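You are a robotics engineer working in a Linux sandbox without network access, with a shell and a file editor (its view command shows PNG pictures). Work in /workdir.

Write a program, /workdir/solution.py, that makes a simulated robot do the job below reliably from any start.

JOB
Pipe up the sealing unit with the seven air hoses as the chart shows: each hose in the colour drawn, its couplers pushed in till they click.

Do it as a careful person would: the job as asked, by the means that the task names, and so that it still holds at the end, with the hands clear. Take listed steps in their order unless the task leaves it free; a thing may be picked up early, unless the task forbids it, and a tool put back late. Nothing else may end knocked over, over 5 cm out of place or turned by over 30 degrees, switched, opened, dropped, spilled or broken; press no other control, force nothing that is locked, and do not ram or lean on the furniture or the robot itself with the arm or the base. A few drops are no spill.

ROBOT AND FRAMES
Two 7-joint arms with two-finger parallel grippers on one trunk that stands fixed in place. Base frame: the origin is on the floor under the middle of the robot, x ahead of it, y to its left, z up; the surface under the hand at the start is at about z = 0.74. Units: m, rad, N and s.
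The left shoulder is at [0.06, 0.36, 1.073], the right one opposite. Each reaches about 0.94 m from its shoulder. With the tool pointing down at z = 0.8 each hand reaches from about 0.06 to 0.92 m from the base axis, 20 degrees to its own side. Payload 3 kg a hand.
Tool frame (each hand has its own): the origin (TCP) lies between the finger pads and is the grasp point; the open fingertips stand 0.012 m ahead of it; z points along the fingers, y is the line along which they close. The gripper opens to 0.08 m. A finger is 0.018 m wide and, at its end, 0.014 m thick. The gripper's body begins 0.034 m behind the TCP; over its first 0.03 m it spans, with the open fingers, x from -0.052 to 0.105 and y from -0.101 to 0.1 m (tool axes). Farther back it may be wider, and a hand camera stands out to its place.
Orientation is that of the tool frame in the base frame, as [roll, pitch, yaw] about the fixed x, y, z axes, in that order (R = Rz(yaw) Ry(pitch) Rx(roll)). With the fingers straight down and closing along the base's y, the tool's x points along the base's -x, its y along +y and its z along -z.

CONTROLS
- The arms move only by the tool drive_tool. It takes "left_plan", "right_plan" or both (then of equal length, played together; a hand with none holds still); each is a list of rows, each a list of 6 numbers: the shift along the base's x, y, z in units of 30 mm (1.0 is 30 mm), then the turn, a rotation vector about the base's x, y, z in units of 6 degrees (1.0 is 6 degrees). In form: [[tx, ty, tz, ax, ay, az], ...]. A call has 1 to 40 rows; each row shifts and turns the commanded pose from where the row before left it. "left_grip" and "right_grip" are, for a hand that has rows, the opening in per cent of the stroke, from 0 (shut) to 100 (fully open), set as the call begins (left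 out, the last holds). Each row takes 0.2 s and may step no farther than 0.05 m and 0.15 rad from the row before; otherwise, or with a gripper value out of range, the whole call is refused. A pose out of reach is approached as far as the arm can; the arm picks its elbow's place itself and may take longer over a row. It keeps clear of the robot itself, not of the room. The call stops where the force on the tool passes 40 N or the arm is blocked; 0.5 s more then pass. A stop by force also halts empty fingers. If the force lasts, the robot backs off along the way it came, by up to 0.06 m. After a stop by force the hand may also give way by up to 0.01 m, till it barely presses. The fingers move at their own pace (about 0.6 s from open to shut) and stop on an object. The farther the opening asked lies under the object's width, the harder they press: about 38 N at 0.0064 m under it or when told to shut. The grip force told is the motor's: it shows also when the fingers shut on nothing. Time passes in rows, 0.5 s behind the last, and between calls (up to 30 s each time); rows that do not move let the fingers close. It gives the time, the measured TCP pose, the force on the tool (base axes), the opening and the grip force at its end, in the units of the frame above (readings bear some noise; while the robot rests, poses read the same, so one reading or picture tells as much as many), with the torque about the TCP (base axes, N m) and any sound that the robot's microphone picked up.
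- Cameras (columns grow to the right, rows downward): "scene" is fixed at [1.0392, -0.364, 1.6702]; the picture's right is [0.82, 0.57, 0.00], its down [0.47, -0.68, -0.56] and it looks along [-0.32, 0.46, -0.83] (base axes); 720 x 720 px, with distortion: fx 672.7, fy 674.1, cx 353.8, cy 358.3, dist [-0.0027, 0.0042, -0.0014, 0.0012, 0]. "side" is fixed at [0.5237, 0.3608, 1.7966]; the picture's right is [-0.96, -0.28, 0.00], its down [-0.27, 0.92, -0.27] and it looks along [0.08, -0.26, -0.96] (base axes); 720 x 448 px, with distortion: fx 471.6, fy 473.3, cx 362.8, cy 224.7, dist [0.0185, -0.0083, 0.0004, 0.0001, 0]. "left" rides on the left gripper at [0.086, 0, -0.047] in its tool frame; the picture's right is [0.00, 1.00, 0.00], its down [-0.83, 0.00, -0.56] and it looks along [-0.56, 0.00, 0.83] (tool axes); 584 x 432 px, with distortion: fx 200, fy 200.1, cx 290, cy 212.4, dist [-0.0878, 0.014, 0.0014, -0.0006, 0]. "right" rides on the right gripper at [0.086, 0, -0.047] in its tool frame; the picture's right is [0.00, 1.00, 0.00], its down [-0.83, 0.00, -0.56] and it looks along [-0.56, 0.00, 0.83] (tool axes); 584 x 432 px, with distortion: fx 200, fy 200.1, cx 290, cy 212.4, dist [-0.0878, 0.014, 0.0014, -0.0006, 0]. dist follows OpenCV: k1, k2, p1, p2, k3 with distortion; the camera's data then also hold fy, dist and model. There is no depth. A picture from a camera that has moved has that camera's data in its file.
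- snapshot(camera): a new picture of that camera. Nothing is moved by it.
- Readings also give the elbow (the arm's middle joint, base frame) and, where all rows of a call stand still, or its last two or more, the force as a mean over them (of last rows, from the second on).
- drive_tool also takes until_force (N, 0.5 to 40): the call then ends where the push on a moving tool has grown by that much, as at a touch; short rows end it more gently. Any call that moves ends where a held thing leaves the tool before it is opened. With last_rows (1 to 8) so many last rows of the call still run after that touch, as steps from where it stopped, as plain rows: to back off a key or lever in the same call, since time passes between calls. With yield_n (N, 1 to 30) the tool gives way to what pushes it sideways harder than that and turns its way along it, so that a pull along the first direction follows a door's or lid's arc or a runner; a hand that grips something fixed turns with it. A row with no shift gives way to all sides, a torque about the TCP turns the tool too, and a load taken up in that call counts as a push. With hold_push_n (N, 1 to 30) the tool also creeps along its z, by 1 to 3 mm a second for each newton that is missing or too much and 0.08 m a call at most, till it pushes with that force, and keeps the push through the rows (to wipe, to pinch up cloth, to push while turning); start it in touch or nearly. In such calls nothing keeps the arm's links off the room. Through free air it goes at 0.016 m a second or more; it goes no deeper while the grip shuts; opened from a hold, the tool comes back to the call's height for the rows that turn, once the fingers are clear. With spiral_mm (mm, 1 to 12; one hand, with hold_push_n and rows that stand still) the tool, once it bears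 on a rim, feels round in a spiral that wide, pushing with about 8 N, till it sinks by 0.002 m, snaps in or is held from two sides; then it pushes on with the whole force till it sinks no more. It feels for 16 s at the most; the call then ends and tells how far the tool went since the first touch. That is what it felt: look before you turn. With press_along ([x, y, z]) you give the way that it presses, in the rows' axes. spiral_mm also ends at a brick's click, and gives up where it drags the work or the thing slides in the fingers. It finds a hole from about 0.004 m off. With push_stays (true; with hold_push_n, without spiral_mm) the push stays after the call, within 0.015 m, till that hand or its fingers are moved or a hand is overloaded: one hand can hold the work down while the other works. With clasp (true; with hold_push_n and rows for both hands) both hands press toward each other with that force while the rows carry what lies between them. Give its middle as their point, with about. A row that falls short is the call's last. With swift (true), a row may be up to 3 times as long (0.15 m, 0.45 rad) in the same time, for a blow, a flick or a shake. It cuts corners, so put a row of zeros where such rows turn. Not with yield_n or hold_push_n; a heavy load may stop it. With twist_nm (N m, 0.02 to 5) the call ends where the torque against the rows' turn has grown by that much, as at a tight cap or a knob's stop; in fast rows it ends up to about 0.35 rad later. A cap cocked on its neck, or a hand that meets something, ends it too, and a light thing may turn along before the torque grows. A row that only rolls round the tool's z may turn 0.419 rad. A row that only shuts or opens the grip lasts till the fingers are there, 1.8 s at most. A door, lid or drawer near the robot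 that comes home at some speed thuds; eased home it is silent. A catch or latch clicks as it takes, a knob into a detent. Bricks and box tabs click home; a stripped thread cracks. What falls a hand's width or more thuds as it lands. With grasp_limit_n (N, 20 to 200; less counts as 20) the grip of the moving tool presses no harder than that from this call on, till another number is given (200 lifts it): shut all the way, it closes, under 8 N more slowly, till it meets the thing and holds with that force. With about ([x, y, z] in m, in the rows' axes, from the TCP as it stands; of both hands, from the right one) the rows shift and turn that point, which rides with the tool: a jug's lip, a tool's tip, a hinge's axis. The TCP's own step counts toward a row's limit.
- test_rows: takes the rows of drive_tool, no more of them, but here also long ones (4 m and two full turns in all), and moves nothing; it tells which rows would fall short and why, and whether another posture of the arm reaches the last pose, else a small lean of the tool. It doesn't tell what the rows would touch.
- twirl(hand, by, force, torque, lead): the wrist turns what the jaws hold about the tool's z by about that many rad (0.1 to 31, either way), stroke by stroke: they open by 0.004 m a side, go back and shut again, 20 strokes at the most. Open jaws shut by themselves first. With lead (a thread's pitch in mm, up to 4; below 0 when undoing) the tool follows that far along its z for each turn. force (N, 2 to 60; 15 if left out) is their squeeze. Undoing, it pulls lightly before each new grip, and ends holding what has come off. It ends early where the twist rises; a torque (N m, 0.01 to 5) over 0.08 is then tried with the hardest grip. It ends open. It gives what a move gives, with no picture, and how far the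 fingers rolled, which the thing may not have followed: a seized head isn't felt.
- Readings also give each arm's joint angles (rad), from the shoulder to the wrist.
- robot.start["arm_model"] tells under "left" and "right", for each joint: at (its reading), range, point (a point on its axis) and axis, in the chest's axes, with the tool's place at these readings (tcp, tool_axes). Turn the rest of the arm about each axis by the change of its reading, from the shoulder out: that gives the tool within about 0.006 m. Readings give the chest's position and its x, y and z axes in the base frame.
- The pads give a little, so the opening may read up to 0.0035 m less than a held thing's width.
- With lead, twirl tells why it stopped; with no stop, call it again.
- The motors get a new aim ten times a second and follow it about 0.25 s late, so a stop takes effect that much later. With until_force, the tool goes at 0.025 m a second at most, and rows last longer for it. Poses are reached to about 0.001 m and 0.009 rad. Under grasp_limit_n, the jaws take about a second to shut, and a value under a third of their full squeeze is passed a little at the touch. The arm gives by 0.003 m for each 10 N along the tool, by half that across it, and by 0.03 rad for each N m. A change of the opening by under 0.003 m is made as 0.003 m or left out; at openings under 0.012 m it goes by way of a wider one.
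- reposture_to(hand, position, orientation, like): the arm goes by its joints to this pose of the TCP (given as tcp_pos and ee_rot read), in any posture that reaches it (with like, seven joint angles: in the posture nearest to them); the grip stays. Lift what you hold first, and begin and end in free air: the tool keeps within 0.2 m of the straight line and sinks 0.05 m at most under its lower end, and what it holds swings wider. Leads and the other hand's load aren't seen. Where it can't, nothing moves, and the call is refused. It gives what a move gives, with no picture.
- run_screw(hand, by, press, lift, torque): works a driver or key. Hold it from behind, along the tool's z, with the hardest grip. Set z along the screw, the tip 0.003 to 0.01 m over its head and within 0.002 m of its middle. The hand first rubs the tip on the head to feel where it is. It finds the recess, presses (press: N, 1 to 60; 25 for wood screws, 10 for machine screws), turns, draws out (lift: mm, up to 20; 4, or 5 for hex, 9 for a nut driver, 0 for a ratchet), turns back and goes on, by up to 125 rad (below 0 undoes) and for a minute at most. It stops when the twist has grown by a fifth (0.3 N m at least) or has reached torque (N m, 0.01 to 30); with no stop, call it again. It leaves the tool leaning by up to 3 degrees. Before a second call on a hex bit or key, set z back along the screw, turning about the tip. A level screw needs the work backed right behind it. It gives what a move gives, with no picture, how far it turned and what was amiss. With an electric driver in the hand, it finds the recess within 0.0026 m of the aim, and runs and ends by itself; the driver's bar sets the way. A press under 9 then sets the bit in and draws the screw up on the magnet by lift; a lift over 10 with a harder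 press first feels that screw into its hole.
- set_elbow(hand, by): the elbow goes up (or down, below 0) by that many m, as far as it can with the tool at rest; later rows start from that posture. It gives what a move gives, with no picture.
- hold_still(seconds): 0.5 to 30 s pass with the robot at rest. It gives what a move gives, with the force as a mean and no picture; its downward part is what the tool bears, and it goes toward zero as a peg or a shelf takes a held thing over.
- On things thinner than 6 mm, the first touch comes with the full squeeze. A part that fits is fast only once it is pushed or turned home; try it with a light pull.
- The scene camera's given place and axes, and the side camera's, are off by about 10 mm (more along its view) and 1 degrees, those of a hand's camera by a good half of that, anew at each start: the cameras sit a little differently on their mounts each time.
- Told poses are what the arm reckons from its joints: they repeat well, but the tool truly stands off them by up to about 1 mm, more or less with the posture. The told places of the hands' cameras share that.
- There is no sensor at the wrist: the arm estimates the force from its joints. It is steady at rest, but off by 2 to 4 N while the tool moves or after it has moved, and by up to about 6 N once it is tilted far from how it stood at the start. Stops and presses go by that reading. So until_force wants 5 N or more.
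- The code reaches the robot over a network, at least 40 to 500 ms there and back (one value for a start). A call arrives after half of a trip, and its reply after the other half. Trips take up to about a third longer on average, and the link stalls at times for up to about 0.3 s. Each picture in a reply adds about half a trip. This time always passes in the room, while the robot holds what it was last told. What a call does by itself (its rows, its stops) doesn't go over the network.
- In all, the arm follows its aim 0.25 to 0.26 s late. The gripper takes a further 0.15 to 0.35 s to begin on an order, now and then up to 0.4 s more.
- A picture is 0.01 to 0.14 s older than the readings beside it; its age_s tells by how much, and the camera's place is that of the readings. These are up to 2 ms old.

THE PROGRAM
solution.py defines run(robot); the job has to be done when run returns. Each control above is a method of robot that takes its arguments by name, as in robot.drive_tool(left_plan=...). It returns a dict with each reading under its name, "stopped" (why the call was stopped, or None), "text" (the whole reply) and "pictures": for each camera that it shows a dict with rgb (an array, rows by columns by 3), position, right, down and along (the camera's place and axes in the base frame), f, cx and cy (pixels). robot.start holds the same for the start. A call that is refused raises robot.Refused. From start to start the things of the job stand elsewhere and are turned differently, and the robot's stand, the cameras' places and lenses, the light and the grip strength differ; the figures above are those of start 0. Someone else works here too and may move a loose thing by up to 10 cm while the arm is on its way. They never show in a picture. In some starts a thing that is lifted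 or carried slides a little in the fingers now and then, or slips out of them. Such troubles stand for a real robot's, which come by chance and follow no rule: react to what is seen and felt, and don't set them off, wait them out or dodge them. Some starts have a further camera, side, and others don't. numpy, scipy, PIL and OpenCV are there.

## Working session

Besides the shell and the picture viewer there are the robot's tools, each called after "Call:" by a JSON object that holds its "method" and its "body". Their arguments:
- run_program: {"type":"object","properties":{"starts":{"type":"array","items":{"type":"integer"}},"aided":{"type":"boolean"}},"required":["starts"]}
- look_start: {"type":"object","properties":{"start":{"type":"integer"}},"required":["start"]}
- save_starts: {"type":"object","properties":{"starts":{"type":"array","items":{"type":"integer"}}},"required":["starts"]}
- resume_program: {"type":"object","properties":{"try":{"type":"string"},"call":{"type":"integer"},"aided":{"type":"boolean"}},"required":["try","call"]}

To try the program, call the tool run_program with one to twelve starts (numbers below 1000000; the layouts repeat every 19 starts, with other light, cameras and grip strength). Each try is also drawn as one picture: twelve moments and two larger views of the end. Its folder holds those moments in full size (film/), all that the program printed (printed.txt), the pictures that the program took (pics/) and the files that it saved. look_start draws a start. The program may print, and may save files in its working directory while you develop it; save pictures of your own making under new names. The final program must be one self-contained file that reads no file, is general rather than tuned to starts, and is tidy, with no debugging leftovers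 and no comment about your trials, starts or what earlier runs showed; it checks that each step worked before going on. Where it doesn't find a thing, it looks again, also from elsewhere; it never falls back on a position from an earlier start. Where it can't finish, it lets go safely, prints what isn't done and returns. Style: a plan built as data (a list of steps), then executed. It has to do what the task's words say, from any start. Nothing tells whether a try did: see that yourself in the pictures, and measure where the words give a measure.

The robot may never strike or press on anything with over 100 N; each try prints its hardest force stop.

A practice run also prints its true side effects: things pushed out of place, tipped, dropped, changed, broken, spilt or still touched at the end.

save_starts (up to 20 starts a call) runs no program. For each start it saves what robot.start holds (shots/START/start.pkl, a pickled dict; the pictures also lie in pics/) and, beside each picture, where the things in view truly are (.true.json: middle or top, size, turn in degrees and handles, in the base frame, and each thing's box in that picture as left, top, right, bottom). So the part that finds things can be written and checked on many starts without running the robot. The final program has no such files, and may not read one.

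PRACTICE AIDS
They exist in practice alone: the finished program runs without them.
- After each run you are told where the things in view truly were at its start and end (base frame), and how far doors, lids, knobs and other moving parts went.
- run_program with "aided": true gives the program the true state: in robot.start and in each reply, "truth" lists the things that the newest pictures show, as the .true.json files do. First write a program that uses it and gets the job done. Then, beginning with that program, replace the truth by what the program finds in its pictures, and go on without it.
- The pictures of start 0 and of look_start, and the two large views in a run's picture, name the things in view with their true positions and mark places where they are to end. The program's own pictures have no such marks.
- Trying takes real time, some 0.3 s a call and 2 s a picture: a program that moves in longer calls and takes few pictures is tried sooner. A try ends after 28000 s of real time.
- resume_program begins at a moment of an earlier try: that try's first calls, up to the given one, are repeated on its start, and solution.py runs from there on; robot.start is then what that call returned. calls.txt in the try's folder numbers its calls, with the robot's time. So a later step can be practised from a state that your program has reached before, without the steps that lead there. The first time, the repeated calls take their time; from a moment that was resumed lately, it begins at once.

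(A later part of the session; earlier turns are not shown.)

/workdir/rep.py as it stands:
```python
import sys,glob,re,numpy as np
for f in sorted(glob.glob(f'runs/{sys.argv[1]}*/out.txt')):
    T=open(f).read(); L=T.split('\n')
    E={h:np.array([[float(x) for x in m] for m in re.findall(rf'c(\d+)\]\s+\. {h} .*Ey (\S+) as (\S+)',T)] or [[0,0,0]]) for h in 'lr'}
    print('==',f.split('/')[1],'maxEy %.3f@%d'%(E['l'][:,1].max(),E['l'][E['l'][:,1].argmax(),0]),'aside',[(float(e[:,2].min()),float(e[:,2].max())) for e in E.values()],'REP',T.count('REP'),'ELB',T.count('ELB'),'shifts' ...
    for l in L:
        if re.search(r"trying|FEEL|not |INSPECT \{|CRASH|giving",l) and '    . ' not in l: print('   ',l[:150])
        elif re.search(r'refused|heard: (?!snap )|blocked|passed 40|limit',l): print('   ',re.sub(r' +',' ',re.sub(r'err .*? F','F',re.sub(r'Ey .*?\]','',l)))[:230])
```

Call:
{"method": "run_program", "body": {"starts": [173,174,175,177,178,179,180,181,182,183,185,188]}}

```text
start 173: the program ran to its end; ended at 1212 s after 414 calls; force stops 0; side effects: none; picture: runs/044_start173/film.png
truly, at the start (base frame, m): black air hose middle [0.371, 0.4, 0.743]; black coupler middle [0.394, 0.275, 0.747], turned 27.0 degrees; black coupler middle [0.436, 0.291, 0.747], turned -168.0 degrees; blue air hose middle [0.457, -0.242, 0.743]; blue coupler middle [0.505, -0.125, 0.747], turned 140.0 degrees; blue coupler middle [0.543, -0.149, 0.747], turned 82.0 degrees; black air hose middle [0.629, 0.291, 0.743]; black coupler middle [0.557, 0.19, 0.747], turned -28.0 degrees; black coupler middle [0.595, 0.167, 0.747], turned 142.0 degrees; blue air hose middle [0.471, 0.226, 0.743]; blue coupler middle [0.469, 0.096, 0.747], turned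 179.0 degrees; blue coupler middle [0.511, 0.113, 0.747], turned -165.0 degrees; yellow air hose middle [0.485, -0.089, 0.743]; yellow coupler middle [0.499, 0.028, 0.747], turned 165.0 degrees; yellow coupler middle [0.544, 0.026, 0.747], turned 160.0 degrees; black air hose middle [0.617, -0.272, 0.743]
truly, at the end (base frame, m): black air hose middle [0.533, 0.132, 0.765]; black coupler middle [0.648, 0.145, 0.782], turned -90.0 degrees; black coupler middle [0.647, 0.09, 0.781], turned 111.0 degrees; blue air hose middle [0.53, -0.111, 0.764]; blue coupler middle [0.648, -0.145, 0.781], turned -91.0 degrees; blue coupler middle [0.648, -0.09, 0.782], turned -137.0 degrees; black air hose middle [0.546, 0.147, 0.766]; black coupler middle [0.648, 0.235, 0.782], turned -89.0 degrees; black coupler middle [0.647, 0.031, 0.782], turned -104.0 degrees; blue air hose middle [0.554, 0.159, 0.757]; blue coupler middle [0.648, 0.18, 0.782], turned 91.0 degrees; blue coupler middle [0.647, 0.061, 0.782], turned 51.0 degrees; yellow air hose middle [0.541, -0.137, 0.782]; yellow coupler middle [0.648, -0.25, 0.782], turned 86.0 degrees; yellow coupler middle [0.647, -0.031, 0.782], turned 94.0 degrees; black air hose middle [0.531, -0.112, 0.768]
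plugged 14

start 174: the program ran to its end; ended at 995 s after 380 calls; force stops 0; side effects: none; picture: runs/044_start174/film.png
truly, at the start (base frame, m): black air hose middle [0.439, 0.418, 0.743]; black coupler middle [0.381, 0.305, 0.747], turned -10.0 degrees; black coupler middle [0.424, 0.292, 0.747], turned 146.0 degrees; blue air hose middle [0.499, -0.156, 0.744]; blue coupler middle [0.439, -0.046, 0.747], turned -163.0 degrees; blue coupler middle [0.481, -0.029, 0.747], turned -155.0 degrees; black air hose middle [0.492, 0.328, 0.747]; black coupler middle [0.527, 0.206, 0.747], turned 36.0 degrees; black coupler middle [0.566, 0.229, 0.747], turned 168.0 degrees; blue air hose middle [0.52, 0.467, 0.743]; blue coupler middle [0.466, 0.353, 0.747], turned 144.0 degrees; blue coupler middle [0.509, 0.341, 0.747], turned 139.0 degrees; yellow air hose middle [0.465, 0.001, 0.743]; yellow coupler middle [0.419, 0.119, 0.747], turned 116.0 degrees; yellow coupler middle [0.463, 0.128, 0.747], turned 167.0 degrees; black air hose middle [0.487, -0.271, 0.743]
truly, at the end (base frame, m): black air hose middle [0.527, 0.227, 0.759]; black coupler middle [0.648, 0.245, 0.782], turned 90.0 degrees; black coupler middle [0.648, 0.19, 0.782], turned 94.0 degrees; blue air hose middle [0.537, 0.227, 0.77]; blue coupler middle [0.648, 0.28, 0.782], turned -90.0 degrees; blue coupler middle [0.647, 0.161, 0.783], turned 129.0 degrees; black air hose middle [0.538, 0.243, 0.767]; black coupler middle [0.648, 0.335, 0.782], turned -90.0 degrees; black coupler middle [0.648, 0.13, 0.782], turned -92.0 degrees; blue air hose middle [0.55, 0.232, 0.765]; blue coupler middle [0.647, 0.37, 0.781], turned 113.0 degrees; blue coupler middle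 [0.647, 0.1, 0.782], turned -86.0 degrees; yellow air hose middle [0.541, -0.032, 0.77]; yellow coupler middle [0.648, -0.15, 0.782], turned 82.0 degrees; yellow coupler middle [0.647, 0.07, 0.782], turned 94.0 degrees; black air hose middle [0.53, -0.011, 0.77]
plugged 14

start 175: the program ran to its end; ended at 930 s after 367 calls; force stops 0; side effects: none; picture: runs/044_start175/film.png
truly, at the start (base frame, m): black air hose middle [0.369, 0.477, 0.744]; black coupler middle [0.387, 0.349, 0.747], turned -170.0 degrees; black coupler middle [0.428, 0.369, 0.747], turned -158.0 degrees; blue air hose middle [0.443, -0.218, 0.743]; blue coupler middle [0.39, -0.103, 0.747], turned 157.0 degrees; blue coupler middle [0.433, -0.091, 0.747], turned 164.0 degrees; black air hose middle [0.545, 0.44, 0.743]; black coupler middle [0.576, 0.317, 0.747], turned 30.0 degrees; black coupler middle [0.617, 0.335, 0.747], turned -176.0 degrees; blue air hose middle [0.44, 0.441, 0.743]; blue coupler middle [0.483, 0.323, 0.747], turned -164.0 degrees; blue coupler middle [0.522, 0.345, 0.747], turned -164.0 degrees; yellow air hose middle [0.455, 0.114, 0.743]; yellow coupler middle [0.367, 0.204, 0.747], turned 160.0 degrees; yellow coupler middle [0.404, 0.23, 0.747], turned -172.0 degrees; black air hose middle [0.496, -0.341, 0.744]
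truly, at the end (base frame, m): black air hose middle [0.535, 0.176, 0.776]; black coupler middle [0.648, 0.285, 0.782], turned -160.0 degrees; black coupler middle [0.647, 0.081, 0.782], turned -108.0 degrees; blue air hose middle [0.545, 0.187, 0.779]; blue coupler middle [0.648, 0.05, 0.782], turned 90.0 degrees; blue coupler middle [0.648, 0.32, 0.782], turned -94.0 degrees; black air hose middle [0.536, 0.159, 0.762]; black coupler middle [0.648, 0.195, 0.782], turned -94.0 degrees; black coupler middle [0.647, 0.141, 0.782], turned 85.0 degrees; blue air hose middle [0.533, 0.166, 0.773]; blue coupler middle [0.648, 0.23, 0.782], turned 135.0 degrees; blue coupler middle [0.648, 0.11, 0.782], turned -90.0 degrees; yellow air hose middle [0.537, -0.091, 0.78]; yellow coupler middle [0.648, -0.2, 0.782], turned -5.0 degrees; yellow coupler middle [0.648, 0.02, 0.782], turned 90.0 degrees; black air hose middle [0.534, -0.088, 0.777]
plugged 14

start 177: the program ran to its end; ended at 1110 s after 401 calls; force stops 1, the hardest at 40 N; side effects: none; picture: runs/044_start177/film.png
truly, at the start (base frame, m): black air hose middle [0.485, 0.323, 0.743]; black coupler middle [0.449, 0.201, 0.747], turned -1.0 degrees; black coupler middle [0.494, 0.196, 0.747], turned 153.0 degrees; blue air hose middle [0.479, -0.369, 0.743]; blue coupler middle [0.474, -0.257, 0.747], turned -173.0 degrees; blue coupler middle [0.518, -0.245, 0.747], turned 55.0 degrees; black air hose middle [0.715, 0.272, 0.743]; black coupler middle [0.621, 0.186, 0.747], turned -33.0 degrees; black coupler middle [0.656, 0.159, 0.747], turned 119.0 degrees; blue air hose middle [0.631, 0.123, 0.743]; blue coupler middle [0.634, 0.04, 0.747], turned 40.0 degrees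; blue coupler middle [0.67, 0.013, 0.747], turned 133.0 degrees; yellow air hose middle [0.472, -0.097, 0.743]; yellow coupler middle [0.458, 0.028, 0.747], turned 123.0 degrees; yellow coupler middle [0.503, 0.025, 0.747], turned 150.0 degrees; black air hose middle [0.553, -0.522, 0.744]
truly, at the end (base frame, m): black air hose middle [0.599, 0.048, 0.768]; black coupler middle [0.698, 0.135, 0.782], turned -90.0 degrees; black coupler middle [0.698, -0.069, 0.782], turned -85.0 degrees; blue air hose middle [0.585, -0.251, 0.764]; blue coupler middle [0.698, -0.245, 0.782], turned -79.0 degrees; blue coupler middle [0.698, -0.19, 0.782], turned -89.0 degrees; black air hose middle [0.583, 0.034, 0.756]; black coupler middle [0.698, 0.045, 0.782], turned -115.0 degrees; black coupler middle [0.698, -0.01, 0.782], turned -104.0 degrees; blue air hose middle [0.647, -0.014, 0.756]; blue coupler middle [0.698, 0.08, 0.782], turned 97.0 degrees; blue coupler middle [0.697, -0.039, 0.782], turned 42.0 degrees; yellow air hose middle [0.589, -0.243, 0.779]; yellow coupler middle [0.698, -0.35, 0.782], turned 122.0 degrees; yellow coupler middle [0.698, -0.13, 0.782], turned 102.0 degrees; black air hose middle [0.583, -0.223, 0.771]
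plugged 14

start 178: the program ran to its end; ended at 1105 s after 372 calls; force stops 0; side effects: none; picture: runs/044_start178/film.png
truly, at the start (base frame, m): black air hose middle [0.553, 0.334, 0.743]; black coupler middle [0.584, 0.212, 0.747], turned 32.0 degrees; black coupler middle [0.627, 0.229, 0.747], turned -174.0 degrees; blue air hose middle [0.521, -0.203, 0.743]; blue coupler middle [0.468, -0.088, 0.747], turned 19.0 degrees; blue coupler middle [0.512, -0.076, 0.747], turned 173.0 degrees; black air hose middle [0.679, 0.437, 0.743]; black coupler middle [0.641, 0.316, 0.747], turned -1.0 degrees; black coupler middle [0.685, 0.31, 0.747], turned 152.0 degrees; blue air hose middle [0.501, 0.451, 0.744]; blue coupler middle [0.551, 0.339, 0.747], turned 22.0 degrees; blue coupler middle [0.589, 0.357, 0.747], turned 68.0 degrees; yellow air hose middle [0.485, 0.008, 0.743]; yellow coupler middle [0.486, 0.108, 0.747], turned -178.0 degrees; yellow coupler middle [0.53, 0.12, 0.747], turned -174.0 degrees; black air hose middle [0.701, -0.121, 0.743]
truly, at the end (base frame, m): black air hose middle [0.64, 0.225, 0.768]; black coupler middle [0.748, 0.335, 0.782], turned 133.0 degrees; black coupler middle [0.747, 0.131, 0.782], turned 91.0 degrees; blue air hose middle [0.647, 0.237, 0.776]; blue coupler middle [0.748, 0.1, 0.782], turned 66.0 degrees; blue coupler middle [0.748, 0.37, 0.782], turned 95.0 degrees; black air hose middle [0.627, 0.221, 0.758]; black coupler middle [0.748, 0.191, 0.782], turned -60.0 degrees; black coupler middle [0.748, 0.245, 0.782], turned 92.0 degrees; blue air hose middle [0.629, 0.214, 0.767]; blue coupler middle [0.748, 0.28, 0.782], turned 97.0 degrees; blue coupler middle [0.747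, 0.161, 0.782], turned 88.0 degrees; yellow air hose middle [0.647, -0.042, 0.764]; yellow coupler middle [0.748, -0.15, 0.782], turned -92.0 degrees; yellow coupler middle [0.747, 0.069, 0.782], turned -77.0 degrees; black air hose middle [0.633, -0.03, 0.769]
plugged 14

start 179: the program ran to its end; ended at 994 s after 391 calls; force stops 0; side effects: none; picture: runs/044_start179/film.png
truly, at the start (base frame, m): black air hose middle [0.651, 0.207, 0.743]; black coupler middle [0.61, 0.103, 0.747], turned -33.0 degrees; black coupler middle [0.646, 0.077, 0.747], turned 133.0 degrees; blue air hose middle [0.587, -0.272, 0.747]; blue coupler middle [0.553, -0.153, 0.747], turned 17.0 degrees; blue coupler middle [0.598, -0.146, 0.747], turned -176.0 degrees; black air hose middle [0.741, 0.331, 0.743]; black coupler middle [0.672, 0.225, 0.747], turned -19.0 degrees; black coupler middle [0.713, 0.207, 0.747], turned 133.0 degrees; blue air hose middle [0.588, 0.292, 0.743]; blue coupler middle [0.568, 0.167, 0.747], turned 148.0 degrees; blue coupler middle [0.613, 0.168, 0.747], turned 150.0 degrees; yellow air hose middle [0.652, -0.103, 0.743]; yellow coupler middle [0.57, -0.007, 0.747], turned 157.0 degrees; yellow coupler middle [0.609, 0.016, 0.747], turned -175.0 degrees; black air hose middle [0.543, -0.397, 0.743]
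truly, at the end (base frame, m): black air hose middle [0.641, 0.107, 0.764]; black coupler middle [0.748, 0.145, 0.782], turned -129.0 degrees; black coupler middle [0.748, 0.09, 0.782], turned 95.0 degrees; blue air hose middle [0.631, -0.116, 0.773]; blue coupler middle [0.748, -0.145, 0.782], turned -81.0 degrees; blue coupler middle [0.747, -0.09, 0.782], turned 86.0 degrees; black air hose middle [0.645, 0.146, 0.768]; black coupler middle [0.748, 0.235, 0.782], turned -89.0 degrees; black coupler middle [0.748, 0.031, 0.782], turned 95.0 degrees; blue air hose middle [0.645, 0.163, 0.767]; blue coupler middle [0.748, 0.18, 0.782], turned -92.0 degrees; blue coupler middle [0.748, 0.06, 0.782], turned 84.0 degrees; yellow air hose middle [0.637, -0.143, 0.76]; yellow coupler middle [0.747, -0.031, 0.782], turned -87.0 degrees; yellow coupler middle [0.748, -0.25, 0.782], turned -64.0 degrees; black air hose middle [0.629, -0.12, 0.756]
plugged 14

start 180: the program ran to its end; ended at 1220 s after 415 calls; force stops 0; side effects: none; picture: runs/044_start180/film.png
truly, at the start (base frame, m): black air hose middle [0.522, 0.297, 0.745]; black coupler middle [0.463, 0.18, 0.747], turned -37.0 degrees; black coupler middle [0.486, 0.187, 0.747], turned -36.0 degrees; blue air hose middle [0.568, -0.245, 0.743]; blue coupler middle [0.567, -0.116, 0.747], turned 51.0 degrees; blue coupler middle [0.611, -0.128, 0.747], turned 165.0 degrees; black air hose middle [0.639, 0.332, 0.743]; black coupler middle [0.662, 0.208, 0.747], turned 26.0 degrees; black coupler middle [0.704, 0.223, 0.747], turned -180.0 degrees; blue air hose middle [0.525, 0.229, 0.743]; blue coupler middle [0.566, 0.107, 0.747], turned 165.0 degrees; blue coupler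 middle [0.604, 0.132, 0.747], turned -173.0 degrees; yellow air hose middle [0.497, -0.089, 0.743]; yellow coupler middle [0.497, 0.038, 0.747], turned 116.0 degrees; yellow coupler middle [0.541, 0.03, 0.747], turned 144.0 degrees; black air hose middle [0.601, -0.365, 0.744]
truly, at the end (base frame, m): black air hose middle [0.64, 0.125, 0.767]; black coupler middle [0.748, 0.235, 0.782], turned -104.0 degrees; black coupler middle [0.747, 0.031, 0.782], turned 87.0 degrees; blue air hose middle [0.648, 0.137, 0.775]; blue coupler middle [0.748, 0.0, 0.782], turned -78.0 degrees; blue coupler middle [0.748, 0.27, 0.782], turned 92.0 degrees; black air hose middle [0.627, 0.115, 0.757]; black coupler middle [0.747, 0.091, 0.782], turned 98.0 degrees; black coupler middle [0.748, 0.145, 0.782], turned -134.0 degrees; blue air hose middle [0.63, 0.118, 0.768]; blue coupler middle [0.748, 0.18, 0.782], turned 99.0 degrees; blue coupler middle [0.748, 0.061, 0.782], turned 88.0 degrees; yellow air hose middle [0.641, -0.137, 0.757]; yellow coupler middle [0.748, -0.25, 0.782], turned -83.0 degrees; yellow coupler middle [0.747, -0.031, 0.782], turned 96.0 degrees; black air hose middle [0.631, -0.11, 0.768]
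plugged 14

start 181: the program ran to its end; ended at 1010 s after 393 calls; force stops 0; side effects: none; picture: runs/044_start181/film.png
truly, at the start (base frame, m): black air hose middle [0.446, 0.367, 0.742]; black coupler middle [0.477, 0.244, 0.747], turned -156.0 degrees; black coupler middle [0.518, 0.263, 0.747], turned -156.0 degrees; blue air hose middle [0.524, -0.322, 0.744]; blue coupler middle [0.468, -0.21, 0.747], turned 36.0 degrees; blue coupler middle [0.509, -0.196, 0.747], turned 10.0 degrees; black air hose middle [0.569, 0.247, 0.744]; black coupler middle [0.602, 0.124, 0.747], turned -158.0 degrees; black coupler middle [0.644, 0.144, 0.747], turned -157.0 degrees; blue air hose middle [0.554, 0.361, 0.743]; blue coupler middle [0.577, 0.237, 0.747], turned 33.0 degrees; blue coupler middle [0.619, 0.254, 0.747], turned -176.0 degrees; yellow air hose middle [0.549, -0.1, 0.743]; yellow coupler middle [0.604, 0.013, 0.747], turned 134.0 degrees; yellow coupler middle [0.642, -0.012, 0.747], turned 138.0 degrees; black air hose middle [0.56, -0.209, 0.743]
truly, at the end (base frame, m): black air hose middle [0.638, 0.137, 0.765]; black coupler middle [0.748, 0.235, 0.782], turned -88.0 degrees; black coupler middle [0.748, 0.03, 0.782], turned -89.0 degrees; blue air hose middle [0.647, 0.135, 0.771]; blue coupler middle [0.747, 0.0, 0.781], turned 94.0 degrees; blue coupler middle [0.748, 0.27, 0.782], turned -86.0 degrees; black air hose middle [0.629, 0.118, 0.765]; black coupler middle [0.748, 0.145, 0.782], turned -91.0 degrees; black coupler middle [0.747, 0.091, 0.782], turned 88.0 degrees; blue air hose middle [0.63, 0.128, 0.765]; blue coupler middle [0.748, 0.18, 0.782], turned 87.0 degrees; blue coupler middle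 [0.747, 0.061, 0.782], turned -1.0 degrees; yellow air hose middle [0.64, -0.145, 0.772]; yellow coupler middle [0.748, -0.25, 0.782], turned 91.0 degrees; yellow coupler middle [0.748, -0.03, 0.782], turned 93.0 degrees; black air hose middle [0.633, -0.132, 0.77]
plugged 14

start 182: the program ran to its end; ended at 1129 s after 430 calls; force stops 0; side effects: none; picture: runs/044_start182/film.png
truly, at the start (base frame, m): black air hose middle [0.547, 0.372, 0.744]; black coupler middle [0.493, 0.257, 0.747], turned -52.0 degrees; black coupler middle [0.536, 0.246, 0.747], turned 87.0 degrees; blue air hose middle [0.378, -0.354, 0.741]; blue coupler middle [0.42, -0.234, 0.747], turned -30.0 degrees; blue coupler middle [0.459, -0.257, 0.747], turned -29.0 degrees; black air hose middle [0.517, 0.199, 0.743]; black coupler middle [0.56, 0.08, 0.747], turned 38.0 degrees; black coupler middle [0.599, 0.103, 0.747], turned 69.0 degrees; blue air hose middle [0.489, 0.244, 0.745]; blue coupler middle [0.464, 0.117, 0.747], turned -5.0 degrees; blue coupler middle [0.507, 0.122, 0.747], turned -2.0 degrees; yellow air hose middle [0.438, -0.166, 0.743]; yellow coupler middle [0.422, -0.056, 0.747], turned 160.0 degrees; yellow coupler middle [0.467, -0.057, 0.747], turned 162.0 degrees; black air hose middle [0.592, -0.256, 0.743]
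truly, at the end (base frame, m): black air hose middle [0.579, 0.07, 0.764]; black coupler middle [0.698, 0.095, 0.782], turned -92.0 degrees; black coupler middle [0.698, 0.04, 0.782], turned 89.0 degrees; blue air hose middle [0.579, 0.068, 0.756]; blue coupler middle [0.698, 0.13, 0.782], turned -88.0 degrees; blue coupler middle [0.697, 0.011, 0.782], turned 142.0 degrees; black air hose middle [0.589, 0.074, 0.771]; black coupler middle [0.698, 0.185, 0.782], turned 92.0 degrees; black coupler middle [0.698, -0.02, 0.782], turned 89.0 degrees; blue air hose middle [0.601, 0.084, 0.758]; blue coupler middle [0.698, 0.22, 0.782], turned -96.0 degrees; blue coupler middle [0.698, -0.05, 0.782], turned 89.0 degrees; yellow air hose middle [0.602, -0.193, 0.761]; yellow coupler middle [0.698, -0.3, 0.782], turned -93.0 degrees; yellow coupler middle [0.697, -0.081, 0.782], turned 88.0 degrees; black air hose middle [0.583, -0.18, 0.769]
plugged 14

start 183: the program ran to its end; ended at 1096 s after 386 calls; force stops 0; side effects: none; picture: runs/044_start183/film.png
truly, at the start (base frame, m): black air hose middle [0.451, 0.145, 0.743]; black coupler middle [0.457, 0.02, 0.747], turned 15.0 degrees; black coupler middle [0.501, 0.029, 0.747], turned -178.0 degrees; blue air hose middle [0.367, -0.4, 0.743]; blue coupler middle [0.368, -0.274, 0.747], turned 79.0 degrees; blue coupler middle [0.412, -0.282, 0.747], turned 120.0 degrees; black air hose middle [0.604, 0.26, 0.743]; black coupler middle [0.573, 0.137, 0.747], turned 2.0 degrees; black coupler middle [0.618, 0.134, 0.747], turned 155.0 degrees; blue air hose middle [0.379, 0.205, 0.743]; blue coupler middle [0.397, 0.079, 0.747], turned 165.0 degrees; blue coupler middle [0.44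, 0.094, 0.747], turned 54.0 degrees; yellow air hose middle [0.437, -0.196, 0.743]; yellow coupler middle [0.473, -0.099, 0.747], turned 168.0 degrees; yellow coupler middle [0.518, -0.099, 0.747], turned 166.0 degrees; black air hose middle [0.462, -0.335, 0.743]
truly, at the end (base frame, m): black air hose middle [0.556, 0.052, 0.759]; black coupler middle [0.648, 0.045, 0.782], turned 92.0 degrees; black coupler middle [0.648, -0.009, 0.782], turned 76.0 degrees; blue air hose middle [0.548, 0.037, 0.768]; blue coupler middle [0.648, -0.1, 0.782], turned 85.0 degrees; blue coupler middle [0.648, 0.17, 0.782], turned 99.0 degrees; black air hose middle [0.538, 0.037, 0.765]; black coupler middle [0.648, 0.135, 0.782], turned -89.0 degrees; black coupler middle [0.648, -0.069, 0.782], turned -54.0 degrees; blue air hose middle [0.53, 0.028, 0.765]; blue coupler middle [0.648, 0.08, 0.782], turned 83.0 degrees; blue coupler middle [0.648, -0.039, 0.782], turned 73.0 degrees; yellow air hose middle [0.578, -0.209, 0.771]; yellow coupler middle [0.648, -0.35, 0.782], turned -89.0 degrees; yellow coupler middle [0.648, -0.13, 0.782], turned 88.0 degrees; black air hose middle [0.531, -0.227, 0.765]
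plugged 14

start 185: the program ran to its end; ended at 1164 s after 461 calls; force stops 0; side effects: none; picture: runs/044_start185/film.png
truly, at the start (base frame, m): black air hose middle [0.582, 0.267, 0.743]; black coupler middle [0.536, 0.153, 0.747], turned 3.0 degrees; black coupler middle [0.579, 0.137, 0.747], turned 156.0 degrees; blue air hose middle [0.498, -0.293, 0.743]; blue coupler middle [0.425, -0.189, 0.747], turned 176.0 degrees; blue coupler middle [0.465, -0.17, 0.747], turned 163.0 degrees; black air hose middle [0.677, 0.324, 0.743]; black coupler middle [0.626, 0.211, 0.747], turned -17.0 degrees; black coupler middle [0.668, 0.196, 0.747], turned 154.0 degrees; blue air hose middle [0.557, 0.388, 0.744]; blue coupler middle [0.542, 0.262, 0.747], turned -179.0 degrees; blue coupler middle [0.587, 0.265, 0.747], turned -20.0 degrees; yellow air hose middle [0.467, -0.092, 0.743]; yellow coupler middle [0.495, 0.021, 0.747], turned 160.0 degrees; yellow coupler middle [0.54, 0.015, 0.747], turned 153.0 degrees; black air hose middle [0.614, -0.338, 0.743]
truly, at the end (base frame, m): black air hose middle [0.58, 0.165, 0.767]; black coupler middle [0.698, 0.195, 0.782], turned 89.0 degrees; black coupler middle [0.698, 0.14, 0.782], turned 90.0 degrees; blue air hose middle [0.581, 0.175, 0.77]; blue coupler middle [0.698, 0.11, 0.782], turned -85.0 degrees; blue coupler middle [0.698, 0.23, 0.782], turned 91.0 degrees; black air hose middle [0.592, 0.208, 0.777]; black coupler middle [0.698, 0.285, 0.782], turned -90.0 degrees; black coupler middle [0.697, 0.081, 0.783], turned -85.0 degrees; blue air hose middle [0.599, 0.184, 0.783]; blue coupler middle [0.698, 0.32, 0.782], turned -91.0 degrees; blue coupler middle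 [0.698, 0.05, 0.782], turned 90.0 degrees; yellow air hose middle [0.594, -0.085, 0.782]; yellow coupler middle [0.698, -0.2, 0.782], turned 85.0 degrees; yellow coupler middle [0.698, 0.02, 0.782], turned 89.0 degrees; black air hose middle [0.583, -0.08, 0.77]
plugged 14

start 188: the program ran to its end; ended at 1042 s after 374 calls; force stops 0; side effects: none; picture: runs/044_start188/film.png
truly, at the start (base frame, m): black air hose middle [0.635, 0.253, 0.743]; black coupler middle [0.611, 0.13, 0.747], turned 2.0 degrees; black coupler middle [0.656, 0.13, 0.747], turned 164.0 degrees; blue air hose middle [0.632, -0.202, 0.743]; blue coupler middle [0.57, -0.092, 0.747], turned 162.0 degrees; blue coupler middle [0.613, -0.077, 0.747], turned -173.0 degrees; black air hose middle [0.627, 0.385, 0.743]; black coupler middle [0.652, 0.261, 0.747], turned 27.0 degrees; black coupler middle [0.693, 0.277, 0.747], turned 175.0 degrees; blue air hose middle [0.528, 0.354, 0.743]; blue coupler middle [0.539, 0.228, 0.747], turned 163.0 degrees; blue coupler middle [0.583, 0.24, 0.747], turned 162.0 degrees; yellow air hose middle [0.516, -0.056, 0.743]; yellow coupler middle [0.537, 0.069, 0.747], turned 107.0 degrees; yellow coupler middle [0.579, 0.054, 0.747], turned 135.0 degrees; black air hose middle [0.668, -0.181, 0.745]
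truly, at the end (base frame, m): black air hose middle [0.628, 0.176, 0.757]; black coupler middle [0.747, 0.141, 0.782], turned 81.0 degrees; black coupler middle [0.748, 0.195, 0.782], turned -96.0 degrees; blue air hose middle [0.632, -0.063, 0.759]; blue coupler middle [0.748, -0.095, 0.782], turned -90.0 degrees; blue coupler middle [0.747, -0.041, 0.782], turned -87.0 degrees; black air hose middle [0.634, 0.183, 0.761]; black coupler middle [0.748, 0.081, 0.782], turned 99.0 degrees; black coupler middle [0.748, 0.285, 0.782], turned -97.0 degrees; blue air hose middle [0.628, 0.175, 0.759]; blue coupler middle [0.747, 0.111, 0.783], turned 67.0 degrees; blue coupler middle [0.748, 0.23, 0.782], turned -92.0 degrees; yellow air hose middle [0.642, -0.083, 0.76]; yellow coupler middle [0.748, -0.2, 0.782], turned -89.0 degrees; yellow coupler middle [0.747, 0.021, 0.782], turned 89.0 degrees; black air hose middle [0.658, -0.102, 0.771]
plugged 14
```

```bash
cd /workdir && python3 rep.py 044 | cut -c1-210
```

```text
== 044_start173 maxEy 0.452@156 aside [(-0.084, 0.1), (-0.088, 0.073)] REP 16 ELB 0 shifts 4 pushes 14 [1212s c414] END 14 cpu 266.86
    [155s c41] . r 4 [-0.0163 -0.0895 0.0496 0.2405 10.1986] F [-20.5 -4.6 9.7] w 0.013 30.6 heard: snap
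== 044_start174 maxEy 0.346@9 aside [(-0.13, 0.105), (-0.102, 0.078)] REP 11 ELB 1 shifts 2 pushes 14 [994s c380] END 14 cpu 279.53
    [868s c329] trying again: the hose does not lie as it seemed to
== 044_start175 maxEy 0.377@213 aside [(-0.065, 0.095), (-0.111, 0.059)] REP 15 ELB 0 shifts 2 pushes 14 [930s c367] END 14 cpu 225.5
== 044_start177 maxEy 0.513@219 aside [(-0.069, 0.074), (-0.097, 0.064)] REP 9 ELB 0 shifts 4 pushes 14 [1110s c401] END 14 cpu 260.8
    [645s c228] . l 1 [ 0.0569 0.4518 0.0139 -28.8701 9.6257] F [0.2 1.8 0.2] w 0.0048 0.0 stopped in row 1 (left hand): the force on the tool passed its limit at 40 N (the readings are from after the stop); th
    [645s c228] trying again: the fingers closed to 4.8 mm
== 044_start178 maxEy 0.328@8 aside [(-0.083, 0.089), (-0.09, 0.097)] REP 6 ELB 0 shifts 2 pushes 14 [1105s c372] END 14 cpu 240.22
    [619s c203] . r 4 [-0.0138 -0.2499 0.0467 0.6574 12.0321] F [-21.4 -1. 8.6] w 0.0134 26.9 heard: snap
    [775s c260] trying again: the hose does not lie as it seemed to
== 044_start179 maxEy 0.409@121 aside [(-0.062, 0.081), (-0.077, 0.061)] REP 3 ELB 0 shifts 4 pushes 14 [994s c391] END 14 cpu 254.91
== 044_start180 maxEy 0.478@35 aside [(-0.073, 0.077), (-0.116, 0.076)] REP 7 ELB 0 shifts 5 pushes 14 [1219s c415] END 14 cpu 270.47
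== 044_start181 maxEy 0.397@24 aside [(-0.081, 0.094), (-0.085, 0.064)] REP 6 ELB 0 shifts 2 pushes 15 [1010s c393] END 14 cpu 261.85
    [570s c219] trying again: no click at port 4
== 044_start182 maxEy 0.448@234 aside [(-0.055, 0.079), (-0.083, 0.092)] REP 7 ELB 1 shifts 5 pushes 14 [1129s c430] END 14 cpu 296.36
    [208s c73] trying again: the hose does not lie as it seemed to
== 044_start183 maxEy 0.544@110 aside [(-0.236, 0.088), (-0.104, 0.069)] REP 7 ELB 2 shifts 3 pushes 14 [1096s c386] END 14 cpu 250.28
    [850s c298] trying again: the free end of the yellow hose from 5 to T is not in sight
    [856s c300] trying again: the free end of the yellow hose from 5 to T is not in sight
    [863s c302] trying again: the free end of the yellow hose from 5 to T is not in sight
== 044_start185 maxEy 0.417@315 aside [(-0.08, 0.107), (-0.082, 0.055)] REP 5 ELB 1 shifts 4 pushes 16 [1164s c461] END 14 cpu 268.24
    [566s c213] trying again: no click at port B2
    [927s c355] . l 8 [-0.217 0.182 0.1189 24.7866 9.9122] F [-0.3 -1.4 -0.9] w 0.0022 45.2 heard: pop
    [953s c367] INSPECT {'A2', '3'}
    [953s c367] FEEL 3
    [968s c374] FEEL A2
    [975s c378] port A2 is not plugged
== 044_start188 maxEy 0.355@8 aside [(-0.06, 0.085), (-0.072, 0.072)] REP 3 ELB 0 shifts 3 pushes 14 [1042s c374] END 14 cpu 257.78
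    [528s c184] . r 4 [-0.0167 -0.0893 0.0498 0.3724 12.0894] F [-27.1 -6. 10.2] w 0.0129 39.8 heard: snap
```

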